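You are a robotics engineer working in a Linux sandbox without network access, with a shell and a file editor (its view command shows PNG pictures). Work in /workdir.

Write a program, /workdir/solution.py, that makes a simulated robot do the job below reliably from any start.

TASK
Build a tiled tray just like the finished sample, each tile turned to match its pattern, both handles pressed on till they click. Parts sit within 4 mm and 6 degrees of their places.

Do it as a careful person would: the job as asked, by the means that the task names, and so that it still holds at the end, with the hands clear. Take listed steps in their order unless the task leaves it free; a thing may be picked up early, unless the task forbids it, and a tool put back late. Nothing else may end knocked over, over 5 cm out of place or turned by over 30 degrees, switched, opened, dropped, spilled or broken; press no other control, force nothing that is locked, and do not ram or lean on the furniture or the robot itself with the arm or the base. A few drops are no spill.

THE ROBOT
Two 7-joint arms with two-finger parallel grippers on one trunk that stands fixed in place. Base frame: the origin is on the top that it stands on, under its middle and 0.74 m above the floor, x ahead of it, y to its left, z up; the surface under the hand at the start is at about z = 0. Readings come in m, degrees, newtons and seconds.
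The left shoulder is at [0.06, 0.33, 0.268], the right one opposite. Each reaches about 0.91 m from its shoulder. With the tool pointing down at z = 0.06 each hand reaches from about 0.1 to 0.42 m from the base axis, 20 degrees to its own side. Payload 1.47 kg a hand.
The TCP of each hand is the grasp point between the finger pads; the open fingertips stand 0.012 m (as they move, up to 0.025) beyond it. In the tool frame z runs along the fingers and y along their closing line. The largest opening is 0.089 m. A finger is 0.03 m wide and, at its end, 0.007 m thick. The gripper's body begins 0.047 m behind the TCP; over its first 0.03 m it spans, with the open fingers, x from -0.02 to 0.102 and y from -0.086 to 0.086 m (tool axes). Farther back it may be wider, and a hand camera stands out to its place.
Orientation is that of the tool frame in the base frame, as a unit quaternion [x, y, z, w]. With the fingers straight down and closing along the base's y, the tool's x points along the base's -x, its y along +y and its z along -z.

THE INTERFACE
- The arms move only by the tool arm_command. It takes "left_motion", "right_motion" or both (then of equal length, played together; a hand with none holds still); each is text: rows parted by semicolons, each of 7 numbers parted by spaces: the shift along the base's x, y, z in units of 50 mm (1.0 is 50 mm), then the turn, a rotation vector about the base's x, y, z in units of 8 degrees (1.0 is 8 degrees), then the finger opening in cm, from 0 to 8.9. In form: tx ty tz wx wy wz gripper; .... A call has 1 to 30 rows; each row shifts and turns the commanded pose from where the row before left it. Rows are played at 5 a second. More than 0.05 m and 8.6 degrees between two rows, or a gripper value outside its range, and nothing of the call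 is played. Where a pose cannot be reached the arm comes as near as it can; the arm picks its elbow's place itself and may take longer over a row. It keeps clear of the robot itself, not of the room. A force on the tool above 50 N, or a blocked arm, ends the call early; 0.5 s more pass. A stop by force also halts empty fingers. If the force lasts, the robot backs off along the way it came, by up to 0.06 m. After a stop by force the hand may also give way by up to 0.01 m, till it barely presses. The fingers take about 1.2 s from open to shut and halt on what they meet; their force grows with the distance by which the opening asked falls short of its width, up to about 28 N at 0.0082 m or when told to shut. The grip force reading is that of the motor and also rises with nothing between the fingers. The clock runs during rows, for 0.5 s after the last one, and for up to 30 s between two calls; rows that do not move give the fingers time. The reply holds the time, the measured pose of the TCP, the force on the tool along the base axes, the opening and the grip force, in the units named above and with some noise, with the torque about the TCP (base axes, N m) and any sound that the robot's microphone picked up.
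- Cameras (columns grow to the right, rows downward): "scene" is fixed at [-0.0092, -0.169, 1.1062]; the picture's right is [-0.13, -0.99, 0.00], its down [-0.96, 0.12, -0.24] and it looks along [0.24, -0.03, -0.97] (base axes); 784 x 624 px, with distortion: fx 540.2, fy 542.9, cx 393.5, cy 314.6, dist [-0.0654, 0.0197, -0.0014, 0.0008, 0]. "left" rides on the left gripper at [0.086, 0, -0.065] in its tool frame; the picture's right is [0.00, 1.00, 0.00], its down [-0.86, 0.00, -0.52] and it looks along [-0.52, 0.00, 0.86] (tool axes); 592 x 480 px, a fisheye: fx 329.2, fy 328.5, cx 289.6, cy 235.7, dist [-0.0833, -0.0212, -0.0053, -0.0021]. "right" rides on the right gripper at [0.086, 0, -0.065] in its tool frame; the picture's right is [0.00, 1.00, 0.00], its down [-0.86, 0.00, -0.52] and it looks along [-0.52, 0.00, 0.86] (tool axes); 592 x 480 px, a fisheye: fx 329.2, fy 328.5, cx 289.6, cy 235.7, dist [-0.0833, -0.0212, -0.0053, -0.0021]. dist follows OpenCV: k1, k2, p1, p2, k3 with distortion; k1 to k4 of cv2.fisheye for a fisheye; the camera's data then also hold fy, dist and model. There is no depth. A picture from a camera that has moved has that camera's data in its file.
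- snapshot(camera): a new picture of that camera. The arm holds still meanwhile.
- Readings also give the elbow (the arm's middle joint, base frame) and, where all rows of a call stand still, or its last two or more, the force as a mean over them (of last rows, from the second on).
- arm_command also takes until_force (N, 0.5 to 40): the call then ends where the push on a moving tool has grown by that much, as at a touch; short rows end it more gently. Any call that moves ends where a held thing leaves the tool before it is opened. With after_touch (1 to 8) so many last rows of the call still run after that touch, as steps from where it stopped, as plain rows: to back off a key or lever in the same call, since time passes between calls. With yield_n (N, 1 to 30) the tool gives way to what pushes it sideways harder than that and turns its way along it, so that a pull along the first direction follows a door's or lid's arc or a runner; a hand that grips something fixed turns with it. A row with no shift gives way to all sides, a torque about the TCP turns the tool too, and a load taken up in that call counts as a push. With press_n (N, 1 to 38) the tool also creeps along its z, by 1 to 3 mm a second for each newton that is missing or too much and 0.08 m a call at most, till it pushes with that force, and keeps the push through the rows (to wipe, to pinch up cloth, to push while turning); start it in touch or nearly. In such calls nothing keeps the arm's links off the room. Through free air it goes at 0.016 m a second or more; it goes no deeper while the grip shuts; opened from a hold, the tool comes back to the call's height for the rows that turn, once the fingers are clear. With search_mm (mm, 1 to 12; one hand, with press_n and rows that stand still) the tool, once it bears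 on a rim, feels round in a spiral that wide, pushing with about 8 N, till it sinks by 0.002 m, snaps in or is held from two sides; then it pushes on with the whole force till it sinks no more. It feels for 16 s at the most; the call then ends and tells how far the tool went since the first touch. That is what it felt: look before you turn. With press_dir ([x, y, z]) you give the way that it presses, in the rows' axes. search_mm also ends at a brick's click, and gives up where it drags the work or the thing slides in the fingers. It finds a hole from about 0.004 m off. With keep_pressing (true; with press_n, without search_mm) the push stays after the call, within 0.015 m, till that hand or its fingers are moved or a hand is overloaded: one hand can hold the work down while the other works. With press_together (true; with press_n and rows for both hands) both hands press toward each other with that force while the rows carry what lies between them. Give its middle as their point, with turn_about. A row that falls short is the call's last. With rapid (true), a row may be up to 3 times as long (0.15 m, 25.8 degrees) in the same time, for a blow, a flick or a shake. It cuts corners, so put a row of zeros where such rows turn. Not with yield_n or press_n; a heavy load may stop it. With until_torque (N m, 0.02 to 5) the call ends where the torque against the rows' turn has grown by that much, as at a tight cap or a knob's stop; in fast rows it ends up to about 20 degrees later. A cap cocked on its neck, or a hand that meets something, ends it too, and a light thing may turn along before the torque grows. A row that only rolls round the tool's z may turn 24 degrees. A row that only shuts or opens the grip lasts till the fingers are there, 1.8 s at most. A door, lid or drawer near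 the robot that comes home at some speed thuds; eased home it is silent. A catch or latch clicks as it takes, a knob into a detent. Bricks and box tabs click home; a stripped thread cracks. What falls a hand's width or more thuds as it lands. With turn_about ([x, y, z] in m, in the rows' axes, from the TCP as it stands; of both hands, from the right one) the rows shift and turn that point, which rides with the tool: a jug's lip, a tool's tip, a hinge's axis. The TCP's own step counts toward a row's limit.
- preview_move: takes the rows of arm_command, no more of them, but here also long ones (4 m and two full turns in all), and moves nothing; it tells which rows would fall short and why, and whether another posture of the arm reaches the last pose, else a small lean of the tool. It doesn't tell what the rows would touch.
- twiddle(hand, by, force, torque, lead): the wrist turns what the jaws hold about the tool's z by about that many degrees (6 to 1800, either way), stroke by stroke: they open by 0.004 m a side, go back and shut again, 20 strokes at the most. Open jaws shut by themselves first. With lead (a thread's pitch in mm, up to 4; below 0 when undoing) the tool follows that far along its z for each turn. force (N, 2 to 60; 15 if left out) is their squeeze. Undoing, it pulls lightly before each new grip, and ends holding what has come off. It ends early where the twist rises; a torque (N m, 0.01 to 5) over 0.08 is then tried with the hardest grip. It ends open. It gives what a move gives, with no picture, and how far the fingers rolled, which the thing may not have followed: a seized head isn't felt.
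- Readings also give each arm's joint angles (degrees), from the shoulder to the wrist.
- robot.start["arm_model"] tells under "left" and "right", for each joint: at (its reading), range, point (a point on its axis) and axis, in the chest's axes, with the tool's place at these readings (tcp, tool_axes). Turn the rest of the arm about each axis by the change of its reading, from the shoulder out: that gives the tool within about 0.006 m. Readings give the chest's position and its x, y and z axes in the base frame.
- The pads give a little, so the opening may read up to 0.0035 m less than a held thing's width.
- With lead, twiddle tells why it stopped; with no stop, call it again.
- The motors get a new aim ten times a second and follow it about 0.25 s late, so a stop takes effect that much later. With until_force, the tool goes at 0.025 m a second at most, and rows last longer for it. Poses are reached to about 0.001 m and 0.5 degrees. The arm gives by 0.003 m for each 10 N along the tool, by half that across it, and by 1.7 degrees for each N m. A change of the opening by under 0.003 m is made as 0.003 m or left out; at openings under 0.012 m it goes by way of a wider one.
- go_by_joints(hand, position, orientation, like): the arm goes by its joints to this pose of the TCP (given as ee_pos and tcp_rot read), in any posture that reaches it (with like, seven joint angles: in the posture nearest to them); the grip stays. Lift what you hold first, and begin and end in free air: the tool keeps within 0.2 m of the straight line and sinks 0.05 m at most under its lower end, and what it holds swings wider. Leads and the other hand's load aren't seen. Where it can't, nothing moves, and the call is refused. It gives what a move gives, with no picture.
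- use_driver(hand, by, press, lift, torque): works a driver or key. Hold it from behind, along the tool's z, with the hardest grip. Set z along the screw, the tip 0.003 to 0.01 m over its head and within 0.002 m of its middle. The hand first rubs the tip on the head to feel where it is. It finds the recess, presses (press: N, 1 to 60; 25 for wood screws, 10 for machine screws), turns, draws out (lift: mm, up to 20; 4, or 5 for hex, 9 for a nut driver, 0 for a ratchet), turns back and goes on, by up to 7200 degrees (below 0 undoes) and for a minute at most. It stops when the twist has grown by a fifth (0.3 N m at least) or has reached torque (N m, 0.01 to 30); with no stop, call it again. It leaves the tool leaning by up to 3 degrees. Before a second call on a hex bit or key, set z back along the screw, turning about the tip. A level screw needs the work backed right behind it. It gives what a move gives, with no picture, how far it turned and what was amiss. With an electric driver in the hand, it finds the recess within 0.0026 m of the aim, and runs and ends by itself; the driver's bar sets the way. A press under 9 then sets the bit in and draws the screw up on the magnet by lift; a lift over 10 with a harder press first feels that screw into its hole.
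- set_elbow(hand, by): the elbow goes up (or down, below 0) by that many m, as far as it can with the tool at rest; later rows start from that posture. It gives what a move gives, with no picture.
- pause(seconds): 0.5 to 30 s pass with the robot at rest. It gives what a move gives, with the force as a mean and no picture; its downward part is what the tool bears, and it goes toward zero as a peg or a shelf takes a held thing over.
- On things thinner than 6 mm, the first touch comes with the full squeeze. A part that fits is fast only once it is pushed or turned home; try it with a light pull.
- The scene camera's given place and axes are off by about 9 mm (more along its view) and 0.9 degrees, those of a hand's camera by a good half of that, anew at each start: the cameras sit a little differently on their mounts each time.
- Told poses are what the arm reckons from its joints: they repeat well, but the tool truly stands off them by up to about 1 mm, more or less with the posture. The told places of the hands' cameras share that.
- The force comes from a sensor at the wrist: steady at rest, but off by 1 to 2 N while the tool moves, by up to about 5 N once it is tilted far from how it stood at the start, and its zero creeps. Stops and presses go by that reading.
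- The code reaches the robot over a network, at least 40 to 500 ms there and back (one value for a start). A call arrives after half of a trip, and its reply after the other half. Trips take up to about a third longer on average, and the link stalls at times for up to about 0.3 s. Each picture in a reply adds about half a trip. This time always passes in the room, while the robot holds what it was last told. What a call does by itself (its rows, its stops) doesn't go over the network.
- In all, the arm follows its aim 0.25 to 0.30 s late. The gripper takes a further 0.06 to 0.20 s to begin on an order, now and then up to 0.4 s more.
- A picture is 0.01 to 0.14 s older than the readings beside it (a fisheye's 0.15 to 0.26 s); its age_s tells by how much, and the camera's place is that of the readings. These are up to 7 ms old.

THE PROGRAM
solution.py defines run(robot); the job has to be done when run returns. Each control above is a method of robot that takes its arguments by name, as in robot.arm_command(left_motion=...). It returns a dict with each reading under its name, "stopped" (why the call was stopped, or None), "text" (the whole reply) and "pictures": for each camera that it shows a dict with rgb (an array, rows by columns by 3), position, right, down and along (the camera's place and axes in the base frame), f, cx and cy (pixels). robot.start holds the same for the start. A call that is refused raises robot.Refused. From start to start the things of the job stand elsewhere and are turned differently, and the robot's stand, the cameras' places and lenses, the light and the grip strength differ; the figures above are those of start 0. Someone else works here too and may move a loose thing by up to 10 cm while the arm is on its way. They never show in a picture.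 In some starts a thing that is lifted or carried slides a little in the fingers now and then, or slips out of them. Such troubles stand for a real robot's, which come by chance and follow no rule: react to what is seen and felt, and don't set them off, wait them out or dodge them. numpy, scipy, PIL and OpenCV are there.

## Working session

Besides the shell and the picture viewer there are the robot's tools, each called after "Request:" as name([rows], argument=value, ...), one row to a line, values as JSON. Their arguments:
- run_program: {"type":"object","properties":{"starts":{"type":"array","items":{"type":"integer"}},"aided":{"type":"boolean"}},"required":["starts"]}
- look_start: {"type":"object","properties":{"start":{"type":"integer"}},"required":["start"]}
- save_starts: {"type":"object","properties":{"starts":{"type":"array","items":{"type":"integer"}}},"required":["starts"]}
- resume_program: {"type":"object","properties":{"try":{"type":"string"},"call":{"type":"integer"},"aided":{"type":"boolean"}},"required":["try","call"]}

Start 0 reads:
t: 0.0
left_ee_pos: [0.4542, -0.0887, 0.2855]
left_tcp_rot: [0.0, 1.0, 0.0, 0.0]
left_contact_force: [0.0, 0.0, 0.0]
left_torque: [0.0, 0.0, 0.0]
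left_gripper_width: 0.0888
left_gripper_force: 0.1
left_joint angles: [43.3, 19.7, 4.3, 82.1, -1.5, 78.3, -132.3]
left_elbow: [0.1651, 0.2262, 0.526]
right_ee_pos: [0.0687, -0.7302, 0.3103]
right_tcp_rot: [0.0, 1.0, 0.0, 0.0]
right_contact_force: [0.0, 0.0, 0.0]
right_torque: [0.0, 0.0, 0.0]
right_gripper_width: 0.0888
right_gripper_force: 0.0
right_joint angles: [-79.7, -15.5, -8.0, 119.2, -2.2, 76.1, 93.1]
right_elbow: [0.0479, -0.304, 0.564]
chest position: [-0.0001, 0.0002, 0.2682]
chest axes: [[1.0, 0.0, 0.0], [0.0, 1.0, 0.0], [0.0, 0.0, 1.0]]
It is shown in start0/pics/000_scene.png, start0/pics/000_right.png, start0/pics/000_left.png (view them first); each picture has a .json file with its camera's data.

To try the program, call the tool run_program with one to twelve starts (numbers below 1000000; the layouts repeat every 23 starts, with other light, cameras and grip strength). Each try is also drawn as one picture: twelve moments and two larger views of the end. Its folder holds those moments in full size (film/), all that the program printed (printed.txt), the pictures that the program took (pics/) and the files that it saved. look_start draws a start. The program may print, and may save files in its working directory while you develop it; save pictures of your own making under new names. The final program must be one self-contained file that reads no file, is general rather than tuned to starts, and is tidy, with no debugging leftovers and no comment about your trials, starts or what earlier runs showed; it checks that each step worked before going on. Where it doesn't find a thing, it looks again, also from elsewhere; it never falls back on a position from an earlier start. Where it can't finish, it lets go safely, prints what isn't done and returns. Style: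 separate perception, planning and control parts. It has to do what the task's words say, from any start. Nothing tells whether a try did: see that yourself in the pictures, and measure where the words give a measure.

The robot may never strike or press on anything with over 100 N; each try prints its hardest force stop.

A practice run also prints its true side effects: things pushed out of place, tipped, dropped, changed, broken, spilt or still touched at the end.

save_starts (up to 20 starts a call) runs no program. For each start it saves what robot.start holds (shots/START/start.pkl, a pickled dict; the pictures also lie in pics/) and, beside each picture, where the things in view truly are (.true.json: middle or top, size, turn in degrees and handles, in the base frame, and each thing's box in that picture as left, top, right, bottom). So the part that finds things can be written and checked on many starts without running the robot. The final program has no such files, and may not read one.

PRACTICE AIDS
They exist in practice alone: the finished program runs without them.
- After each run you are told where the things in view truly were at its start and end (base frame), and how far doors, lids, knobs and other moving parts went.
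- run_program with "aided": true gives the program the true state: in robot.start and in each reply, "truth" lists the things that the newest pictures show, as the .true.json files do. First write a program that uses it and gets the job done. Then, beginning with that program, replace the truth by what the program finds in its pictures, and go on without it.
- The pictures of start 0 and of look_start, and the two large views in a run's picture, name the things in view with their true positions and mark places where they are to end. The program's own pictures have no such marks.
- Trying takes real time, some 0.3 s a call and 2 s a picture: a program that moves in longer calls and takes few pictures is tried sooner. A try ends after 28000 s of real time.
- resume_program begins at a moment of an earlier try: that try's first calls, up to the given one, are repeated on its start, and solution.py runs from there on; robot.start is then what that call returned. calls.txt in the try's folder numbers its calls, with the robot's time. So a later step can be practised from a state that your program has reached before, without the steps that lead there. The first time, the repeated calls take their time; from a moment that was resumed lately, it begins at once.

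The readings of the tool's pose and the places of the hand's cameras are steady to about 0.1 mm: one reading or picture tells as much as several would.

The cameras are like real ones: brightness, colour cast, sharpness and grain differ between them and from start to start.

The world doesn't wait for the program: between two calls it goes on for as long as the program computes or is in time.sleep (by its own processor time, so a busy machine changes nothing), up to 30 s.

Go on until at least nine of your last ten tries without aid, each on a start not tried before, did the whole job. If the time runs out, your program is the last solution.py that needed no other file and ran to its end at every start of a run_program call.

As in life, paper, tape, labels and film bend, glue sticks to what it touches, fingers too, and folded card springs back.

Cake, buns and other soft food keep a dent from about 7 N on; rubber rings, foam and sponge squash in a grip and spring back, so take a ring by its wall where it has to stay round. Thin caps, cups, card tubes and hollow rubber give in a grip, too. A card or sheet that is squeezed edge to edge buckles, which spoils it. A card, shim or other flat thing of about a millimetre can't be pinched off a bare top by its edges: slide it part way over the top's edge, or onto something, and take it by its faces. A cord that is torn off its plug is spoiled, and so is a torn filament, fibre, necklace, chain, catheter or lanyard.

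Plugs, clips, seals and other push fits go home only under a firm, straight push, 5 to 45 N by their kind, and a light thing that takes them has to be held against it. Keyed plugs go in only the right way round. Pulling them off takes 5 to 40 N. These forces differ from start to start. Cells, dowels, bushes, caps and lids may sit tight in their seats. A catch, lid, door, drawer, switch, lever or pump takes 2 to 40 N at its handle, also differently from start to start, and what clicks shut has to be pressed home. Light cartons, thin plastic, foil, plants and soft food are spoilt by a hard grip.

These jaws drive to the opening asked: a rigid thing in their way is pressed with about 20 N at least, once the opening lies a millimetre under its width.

```bash
cd /workdir; ls -laR . | head -50; cat start0/pics/*.json; nproc; python3 -c "import cv2, numpy, scipy; print(cv2.__version__, numpy.__version__, scipy.__version__)"
```

```text
.:
total 16
drwxr-xr-x  4 agent agent 4096 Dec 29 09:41 .
drwxr-xr-x 22 root  root  4096 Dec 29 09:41 ..
drwxr-xr-x  2 agent agent 4096 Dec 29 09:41 pics
drwxr-xr-x  3 agent agent 4096 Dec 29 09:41 start0

./pics:
total 8
drwxr-xr-x 2 agent agent 4096 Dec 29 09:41 .
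drwxr-xr-x 4 agent agent 4096 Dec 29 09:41 ..

./start0:
total 12
drwxr-xr-x 3 agent agent 4096 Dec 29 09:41 .
drwxr-xr-x 4 agent agent 4096 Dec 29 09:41 ..
drwxr-xr-x 2 agent agent 4096 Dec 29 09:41 pics

./start0/pics:
total 1304
drwxr-xr-x 2 agent agent   4096 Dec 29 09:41 .
drwxr-xr-x 3 agent agent   4096 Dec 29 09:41 ..
-rw-r--r-- 1 agent agent    274 Jan  1  1970 000_left.json
-rw-r--r-- 1 agent agent 387629 Jan  1  1970 000_left.png
-rw-r--r-- 1 agent agent    276 Jan  1  1970 000_right.json
-rw-r--r-- 1 agent agent 355600 Jan  1  1970 000_right.png
-rw-r--r-- 1 agent agent    279 Jan  1  1970 000_scene.json
-rw-r--r-- 1 agent agent 566459 Jan  1  1970 000_scene.png
{"position": [0.3687, -0.0892, 0.3495], "right": [-0.0011, 1.0, 0.0006], "down": [0.8562, 0.0006, 0.5166], "along": [0.5166, 0.0011, -0.8562], "f": 329.2, "cx": 289.6, "cy": 235.7, "fy": 328.5, "dist": [-0.0833, -0.0212, -0.0053, -0.0021], "model": "fisheye", "age_s": 0.23}{"position": [-0.0202, -0.7301, 0.3751], "right": [-0.0004, 1.0, 0.0001], "down": [0.8557, 0.0003, 0.5173], "along": [0.5173, 0.0004, -0.8557], "f": 329.2, "cx": 289.6, "cy": 235.7, "fy": 328.5, "dist": [-0.0833, -0.0212, -0.0053, -0.0021], "model": "fisheye", "age_s": 0.219}{"position": [-0.0092, -0.169, 1.1062], "right": [-0.1271, -0.9919, 0.0], "down": [-0.9625, 0.1234, -0.2414], "along": [0.2395, -0.0307, -0.9704], "f": 540.2, "cx": 393.5, "cy": 314.6, "fy": 542.9, "dist": [-0.0654, 0.0197, -0.0014, 0.0008, 0], "model": "radial", "age_s": 0.018}2
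4.12.0 2.3.5 1.16.1
```

View /workdir/start0/pics/000_scene.png

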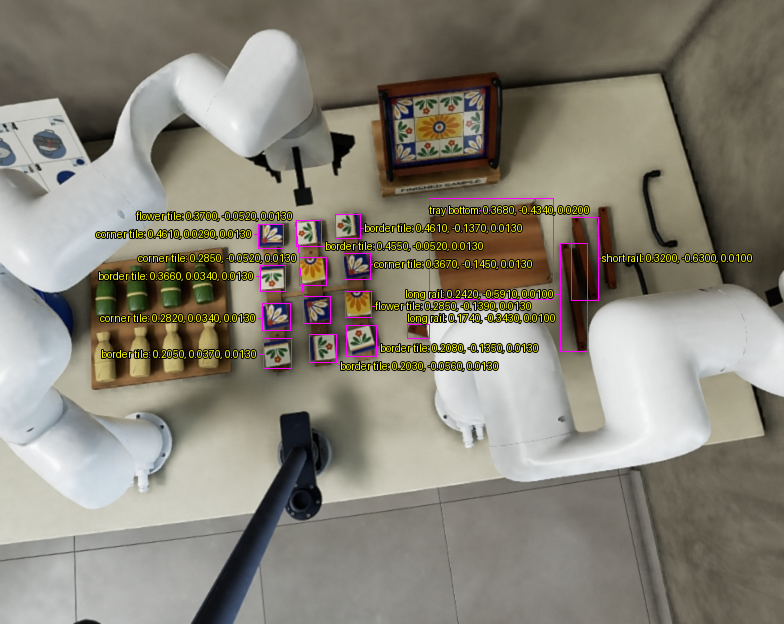

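View /workdir/start0/pics/000_left.png

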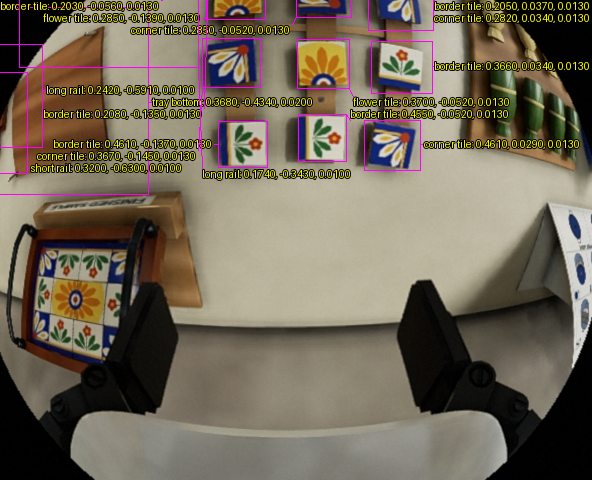

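View /workdir/start0/pics/000_right.png

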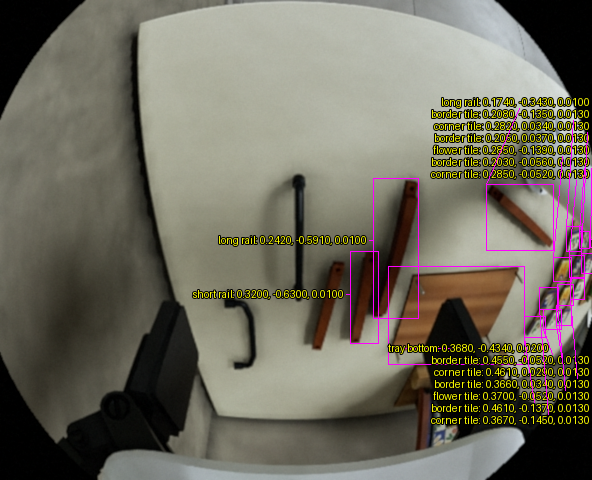

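Request:
save_starts(starts=[0,1,2,3,4,5,6,7,8,9,10,11])

```text
shots/0: start.pkl, pics/000_scene.true.json, pics/000_right.true.json, pics/000_left.true.json
shots/1: start.pkl, pics/000_scene.true.json, pics/000_right.true.json, pics/000_left.true.json
shots/2: start.pkl, pics/000_scene.true.json, pics/000_right.true.json, pics/000_left.true.json
shots/3: start.pkl, pics/000_scene.true.json, pics/000_right.true.json, pics/000_left.true.json
shots/4: start.pkl, pics/000_scene.true.json, pics/000_right.true.json, pics/000_left.true.json
shots/5: start.pkl, pics/000_scene.true.json, pics/000_right.true.json, pics/000_left.true.json
shots/6: start.pkl, pics/000_scene.true.json, pics/000_right.true.json, pics/000_left.true.json
shots/7: start.pkl, pics/000_scene.true.json, pics/000_right.true.json, pics/000_left.true.json
shots/8: start.pkl, pics/000_scene.true.json, pics/000_right.true.json, pics/000_left.true.json
shots/9: start.pkl, pics/000_scene.true.json, pics/000_right.true.json, pics/000_left.true.json
shots/10: start.pkl, pics/000_scene.true.json, pics/000_right.true.json, pics/000_left.true.json
shots/11: start.pkl, pics/000_scene.true.json, pics/000_right.true.json, pics/000_left.true.json
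```

```bash
cd /workdir; ls -R shots/0; cat shots/0/pics/000_scene.true.json; echo; cat shots/0/pics/000_right.true.json; python3 -c "
import pickle
d=pickle.load(open('shots/0/start.pkl','rb'))
for k,v in d.items():
    if k!='pictures': print(k,v)
for k,v in d['pictures'].items(): print(k,{a:b for a,b in v.items() if a!='rgb'})
"
```

```text
shots/0:
pics
start.pkl

shots/0/pics:
000_left.json
000_left.png
000_left.true.json
000_right.json
000_right.png
000_right.true.json
000_scene.json
000_scene.png
000_scene.true.json
{"time_s": 0.0, "things": [{"name": "tray bottom", "centre": [0.368, -0.434, 0.02], "size": [0.235, 0.185, 0.039], "yaw": 91.0, "tilt": 0, "foot_top_z": [0.0, 0.039], "box": [429, 198, 553, 299]}, {"name": "corner tile", "centre": [0.285, -0.052, 0.013], "size": [0.05, 0.05, 0.009], "yaw": -87.0, "tilt": 0, "foot_top_z": [0.008, 0.017], "box": [303, 296, 330, 323]}, {"name": "border tile", "centre": [0.203, -0.056, 0.013], "size": [0.05, 0.05, 0.009], "yaw": -1.0, "tilt": 0, "foot_top_z": [0.008, 0.017], "box": [309, 334, 336, 362]}, {"name": "border tile", "centre": [0.455, -0.052, 0.013], "size": [0.05, 0.05, 0.009], "yaw": -180.0, "tilt": 0, "foot_top_z": [0.008, 0.017], "box": [296, 220, 321, 246]}, {"name": "corner tile", "centre": [0.461, 0.029, 0.013], "size": [0.05, 0.05, 0.009], "yaw": -5.0, "tilt": 0, "foot_top_z": [0.008, 0.017], "box": [258, 224, 283, 248]}, {"name": "border tile", "centre": [0.366, 0.034, 0.013], "size": [0.05, 0.05, 0.009], "yaw": -93.0, "tilt": 0, "foot_top_z": [0.008, 0.017], "box": [260, 265, 285, 291]}, {"name": "flower tile", "centre": [0.285, -0.139, 0.013], "size": [0.05, 0.05, 0.009], "yaw": 0.0, "tilt": 0, "foot_top_z": [0.008, 0.017], "box": [345, 291, 371, 317]}, {"name": "flower tile", "centre": [0.37, -0.052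, 0.013], "size": [0.05, 0.05, 0.009], "yaw": 3.0, "tilt": 0, "foot_top_z": [0.008, 0.017], "box": [299, 257, 326, 285]}, {"name": "border tile", "centre": [0.205, 0.037, 0.013], "size": [0.05, 0.05, 0.009], "yaw": -88.0, "tilt": 0, "foot_top_z": [0.008, 0.017], "box": [263, 338, 291, 368]}, {"name": "corner tile", "centre": [0.282, 0.034, 0.013], "size": [0.05, 0.05, 0.009], "yaw": 3.0, "tilt": 0, "foot_top_z": [0.008, 0.017], "box": [262, 303, 290, 330]}, {"name": "border tile", "centre": [0.208, -0.135, 0.013], "size": [0.05, 0.05, 0.009], "yaw": 99.0, "tilt": 0, "foot_top_z": [0.008, 0.017], "box": [346, 325, 376, 356]}, {"name": "border tile", "centre": [0.461, -0.137, 0.013], "size": [0.05, 0.05, 0.009], "yaw": 179.0, "tilt": 0, "foot_top_z": [0.008, 0.017], "box": [335, 214, 360, 238]}, {"name": "corner tile", "centre": [0.367, -0.145, 0.013], "size": [0.05, 0.05, 0.009], "yaw": 3.0, "tilt": 0, "foot_top_z": [0.008, 0.017], "box": [343, 253, 370, 279]}, {"name": "long rail", "centre": [0.174, -0.343, 0.01], "size": [0.235, 0.016, 0.02], "yaw": -114.0, "tilt": 0, "foot_top_z": [0.0, 0.02], "box": [407, 324, 429, 338]}, {"name": "short rail", "centre": [0.32, -0.63, 0.01], "size": [0.185, 0.016, 0.02], "yaw": 0.0, "tilt": 0, "foot_top_z": [0.0, 0.02], "box": [571, 217, 598, 300]}, {"name": "long rail", "centre": [0.242, -0.591, 0.01], "size": [0.235, 0.016, 0.02], "yaw": -3.0, "tilt": 0, "foot_top_z": [0.0, 0.02], "box": [560, 243, 587, 351]}]}
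{"time_s": 0.0, "things": [{"name": "tray bottom", "centre": [0.368, -0.434, 0.02], "size": [0.235, 0.185, 0.039], "yaw": 91.0, "tilt": 0, "foot_top_z": [0.0, 0.039], "box": [388, 266, 524, 364]}, {"name": "corner tile", "centre": [0.285, -0.052, 0.013], "size": [0.05, 0.05, 0.009], "yaw": -87.0, "tilt": 0, "foot_top_z": [0.008, 0.017], "box": [569, 255, 584, 277]}, {"name": "border tile", "centre": [0.203, -0.056, 0.013], "size": [0.05, 0.05, 0.009], "yaw": -1.0, "tilt": 0, "foot_top_z": [0.008, 0.017], "box": [579, 231, 589, 248]}, {"name": "border tile", "centre": [0.455, -0.052, 0.013], "size": [0.05, 0.05, 0.009], "yaw": -180.0, "tilt": 0, "foot_top_z": [0.008, 0.017], "box": [543, 309, 561, 329]}, {"name": "corner tile", "centre": [0.461, 0.029, 0.013], "size": [0.05, 0.05, 0.009], "yaw": -5.0, "tilt": 0, "foot_top_z": [0.008, 0.017], "box": [556, 305, 571, 325]}, {"name": "border tile", "centre": [0.366, 0.034, 0.013], "size": [0.05, 0.05, 0.009], "yaw": -93.0, "tilt": 0, "foot_top_z": [0.008, 0.017], "box": [570, 278, 584, 299]}, {"name": "flower tile", "centre": [0.285, -0.139, 0.013], "size": [0.05, 0.05, 0.009], "yaw": 0.0, "tilt": 0, "foot_top_z": [0.008, 0.017], "box": [553, 257, 571, 281]}, {"name": "flower tile", "centre": [0.37, -0.052, 0.013], "size": [0.05, 0.05, 0.009], "yaw": 3.0, "tilt": 0, "foot_top_z": [0.008, 0.017], "box": [557, 284, 573, 305]}, {"name": "border tile", "centre": [0.205, 0.037, 0.013], "size": [0.05, 0.05, 0.009], "yaw": -88.0, "tilt": 0, "foot_top_z": [0.008, 0.017], "box": [590, 239, 597, 247]}, {"name": "corner tile", "centre": [0.282, 0.034, 0.013], "size": [0.05, 0.05, 0.009], "yaw": 3.0, "tilt": 0, "foot_top_z": [0.008, 0.017], "box": [581, 253, 593, 273]}, {"name": "border tile", "centre": [0.208, -0.135, 0.013], "size": [0.05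, 0.05, 0.009], "yaw": 99.0, "tilt": 0, "foot_top_z": [0.008, 0.017], "box": [566, 226, 581, 251]}, {"name": "border tile", "centre": [0.461, -0.137, 0.013], "size": [0.05, 0.05, 0.009], "yaw": 179.0, "tilt": 0, "foot_top_z": [0.008, 0.017], "box": [524, 316, 545, 337]}, {"name": "corner tile", "centre": [0.367, -0.145, 0.013], "size": [0.05, 0.05, 0.009], "yaw": 3.0, "tilt": 0, "foot_top_z": [0.008, 0.017], "box": [539, 287, 558, 309]}, {"name": "long rail", "centre": [0.174, -0.343, 0.01], "size": [0.235, 0.016, 0.02], "yaw": -114.0, "tilt": 0, "foot_top_z": [0.0, 0.02], "box": [486, 184, 553, 250]}, {"name": "short rail", "centre": [0.32, -0.63, 0.01], "size": [0.185, 0.016, 0.02], "yaw": 0.0, "tilt": 0, "foot_top_z": [0.0, 0.02], "box": [350, 251, 378, 343]}, {"name": "long rail", "centre": [0.242, -0.591, 0.01], "size": [0.235, 0.016, 0.02], "yaw": -3.0, "tilt": 0, "foot_top_z": [0.0, 0.02], "box": [373, 178, 418, 318]}]}stopped None
text t: 0.0
left_ee_pos: [0.4542, -0.0887, 0.2855]
left_tcp_rot: [0.0, 1.0, 0.0, 0.0]
left_contact_force: [0.0, 0.0, 0.0]
left_torque: [0.0, 0.0, 0.0]
left_gripper_width: 0.0888
left_gripper_force: 0.1
left_joint angles: [43.3, 19.7, 4.3, 82.1, -1.5, 78.3, -132.3]
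left_elbow: [0.1651, 0.2262, 0.526]
right_ee_pos: [0.0687, -0.7302, 0.3103]
right_tcp_rot: [0.0, 1.0, 0.0, 0.0]
right_contact_force: [0.0, 0.0, 0.0]
right_torque: [0.0, 0.0, 0.0]
right_gripper_width: 0.0888
right_gripper_force: 0.0
right_joint angles: [-79.7, -15.5, -8.0, 119.2, -2.2, 76.1, 93.1]
right_elbow: [0.0479, -0.304, 0.564]
chest position: [-0.0001, 0.0002, 0.2682]
chest axes: [[1.0, 0.0, 0.0], [0.0, 1.0, 0.0], [0.0, 0.0, 1.0]]
t 0.0
left_ee_pos [0.4542, -0.0887, 0.2855]
left_tcp_rot [0.0, 1.0, 0.0, 0.0]
left_contact_force [0.0, 0.0, 0.0]
left_torque [0.0, 0.0, 0.0]
left_gripper_width 0.0888
left_gripper_force 0.1
left_joint angles [43.3, 19.7, 4.3, 82.1, -1.5, 78.3, -132.3]
left_elbow [0.1651, 0.2262, 0.526]
right_ee_pos [0.0687, -0.7302, 0.3103]
right_tcp_rot [0.0, 1.0, 0.0, 0.0]
right_contact_force [0.0, 0.0, 0.0]
right_torque [0.0, 0.0, 0.0]
right_gripper_width 0.0888
right_gripper_force 0.0
right_joint angles [-79.7, -15.5, -8.0, 119.2, -2.2, 76.1, 93.1]
right_elbow [0.0479, -0.304, 0.564]
chest position [-0.0001, 0.0002, 0.2682]
chest axes [[1.0, 0.0, 0.0], [0.0, 1.0, 0.0], [0.0, 0.0, 1.0]]
arm_model {'left': {'at': [43.3, 19.72, 4.31, 82.08, -1.47, 78.29, -132.3], 'range': [[-175.0, 175.0], [-116.0, 118.0], [-175.0, 175.0], [-3.0, 181.0], [-175.0, 175.0], [-95.0, 178.0], [-175.0, 175.0]], 'point': [[0.06, 0.33, 0.0], [0.06, 0.33, 0.0], [0.1319, 0.2622, 0.2759], [0.1651, 0.2255, 0.2582], [0.4031, -0.0326, 0.2644], [0.4031, -0.0326, 0.2644], [0.4542, -0.0887, 0.1673]], 'axis': [[0.0, 0.0, -1.0], [0.6858, 0.7278, 0.0], [-0.2455, 0.2314, -0.9414], [0.7353, 0.6773, -0.0253], [-0.6595, 0.7236, 0.2034], [0.7391, 0.6736, -0.0002], [0.0005, -0.0003, 1.0]], 'slides': [False, False, False, False, False, False, False], 'tcp': [0.4542, -0.0887, 0.0175], 'tool_axes': [[-1.0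, -0.0008, 0.0005], [-0.0008, 1.0, 0.0003], [-0.0005, 0.0003, -1.0]]}, 'right': {'at': [-79.68, -15.47, -7.95, 119.24, -2.16, 76.09, 93.15], 'range': [[-175.0, 175.0], [-116.0, 118.0], [-175.0, 175.0], [-3.0, 181.0], [-175.0, 175.0], [-95.0, 178.0], [-175.0, 175.0]], 'point': [[0.06, -0.33, 0.0], [0.06, -0.33, 0.0], [0.046, -0.2531, 0.2824], [0.0478, -0.3037, 0.2963], [0.0644, -0.6544, 0.2892], [0.0644, -0.6544, 0.2892], [0.0686, -0.7303, 0.1922]], 'axis': [[0.0, 0.0, 1.0], [0.9838, 0.1792, 0.0], [-0.0478, 0.2625, 0.9638], [0.9982, 0.0463, 0.0369], [0.0538, -0.9692, -0.2403], [0.9985, 0.0554, 0.0003], [0.0003, -0.0001, -1.0]], 'slides': [False, False, False, False, False, False, False], 'tcp': [0.0686, -0.7303, 0.0424], 'tool_axes': [[-1.0, -0.0004, -0.0003], [-0.0004, 1.0, -0.0001], [0.0003, -0.0001, -1.0]]}}
scene {'position': array([-0.0092, -0.169 ,  1.1062]), 'right': array([-0.1271, -0.9919,  0.    ]), 'down': array([-0.9625,  0.1234, -0.2414]), 'along': array([ 0.2395, -0.0307, -0.9704]), 'f': 540.2, 'cx': 393.5, 'cy': 314.6, 'fy': 542.9, 'dist': array([-0.0654,  0.0197, -0.0014,  0.0008,  0.    ]), 'model': 'radial', 'age_s': 0.018}
right {'position': array([-0.0202, -0.7301,  0.3751]), 'right': array([-4.e-04,  1.e+00,  1.e-04]), 'down': array([8.557e-01, 3.000e-04, 5.173e-01]), 'along': array([ 5.173e-01,  4.000e-04, -8.557e-01]), 'f': 329.2, 'cx': 289.6, 'cy': 235.7, 'fy': 328.5, 'dist': array([-0.0833, -0.0212, -0.0053, -0.0021]), 'model': 'fisheye', 'age_s': 0.219}
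left {'position': array([ 0.3687, -0.0892,  0.3495]), 'right': array([-1.1e-03,  1.0e+00,  6.0e-04]), 'down': array([8.562e-01, 6.000e-04, 5.166e-01]), 'along': array([ 0.5166,  0.0011, -0.8562]), 'f': 329.2, 'cx': 289.6, 'cy': 235.7, 'fy': 328.5, 'dist': array([-0.0833, -0.0212, -0.0053, -0.0021]), 'model': 'fisheye', 'age_s': 0.23}
```

Request:
save_starts(starts=[12,13,14,15,16,17,18,19,20,21,22])

```text
shots/12: start.pkl, pics/000_scene.true.json, pics/000_right.true.json, pics/000_left.true.json
shots/13: start.pkl, pics/000_scene.true.json, pics/000_right.true.json, pics/000_left.true.json
shots/14: start.pkl, pics/000_scene.true.json, pics/000_right.true.json, pics/000_left.true.json
shots/15: start.pkl, pics/000_scene.true.json, pics/000_right.true.json, pics/000_left.true.json
shots/16: start.pkl, pics/000_scene.true.json, pics/000_right.true.json, pics/000_left.true.json
shots/17: start.pkl, pics/000_scene.true.json, pics/000_right.true.json, pics/000_left.true.json
shots/18: start.pkl, pics/000_scene.true.json, pics/000_right.true.json, pics/000_left.true.json
shots/19: start.pkl, pics/000_scene.true.json, pics/000_right.true.json, pics/000_left.true.json
shots/20: start.pkl, pics/000_scene.true.json, pics/000_right.true.json, pics/000_left.true.json
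shots/21: start.pkl, pics/000_scene.true.json, pics/000_right.true.json, pics/000_left.true.json
shots/22: start.pkl, pics/000_scene.true.json, pics/000_right.true.json, pics/000_left.true.json
```

```bash
cd /workdir; mkdir -p view; cat > montage.py <<'E'
import pickle, cv2, numpy as np, sys
ims=[]
for s in range(23):
    d=pickle.load(open(f'shots/{s}/start.pkl','rb'))
    im=d['pictures']['scene']['rgb'][:,:,::-1].copy()
    cv2.putText(im,str(s),(10,40),0,1.2,(0,0,255),2)
    ims.append(im)
ims.append(ims[0]*0)
for k in range(4):
    m=np.vstack([np.hstack(ims[k*6+r*3:k*6+r*3+3]) for r in range(2)])
    cv2.imwrite(f'view/m{k}.jpg',m,[1,92])
d=pickle.load(open(f'shots/0/start.pkl','rb'))
im=d['pictures']['scene']['rgb'][:,:,::-1]
cv2.imwrite('view/a.png',cv2.resize(im[50:400,230:720],None,fx=3.5,fy=3.5,interpolation=cv2.INTER_CUBIC))
E
python3 montage.py
```

```text
(no output)
```

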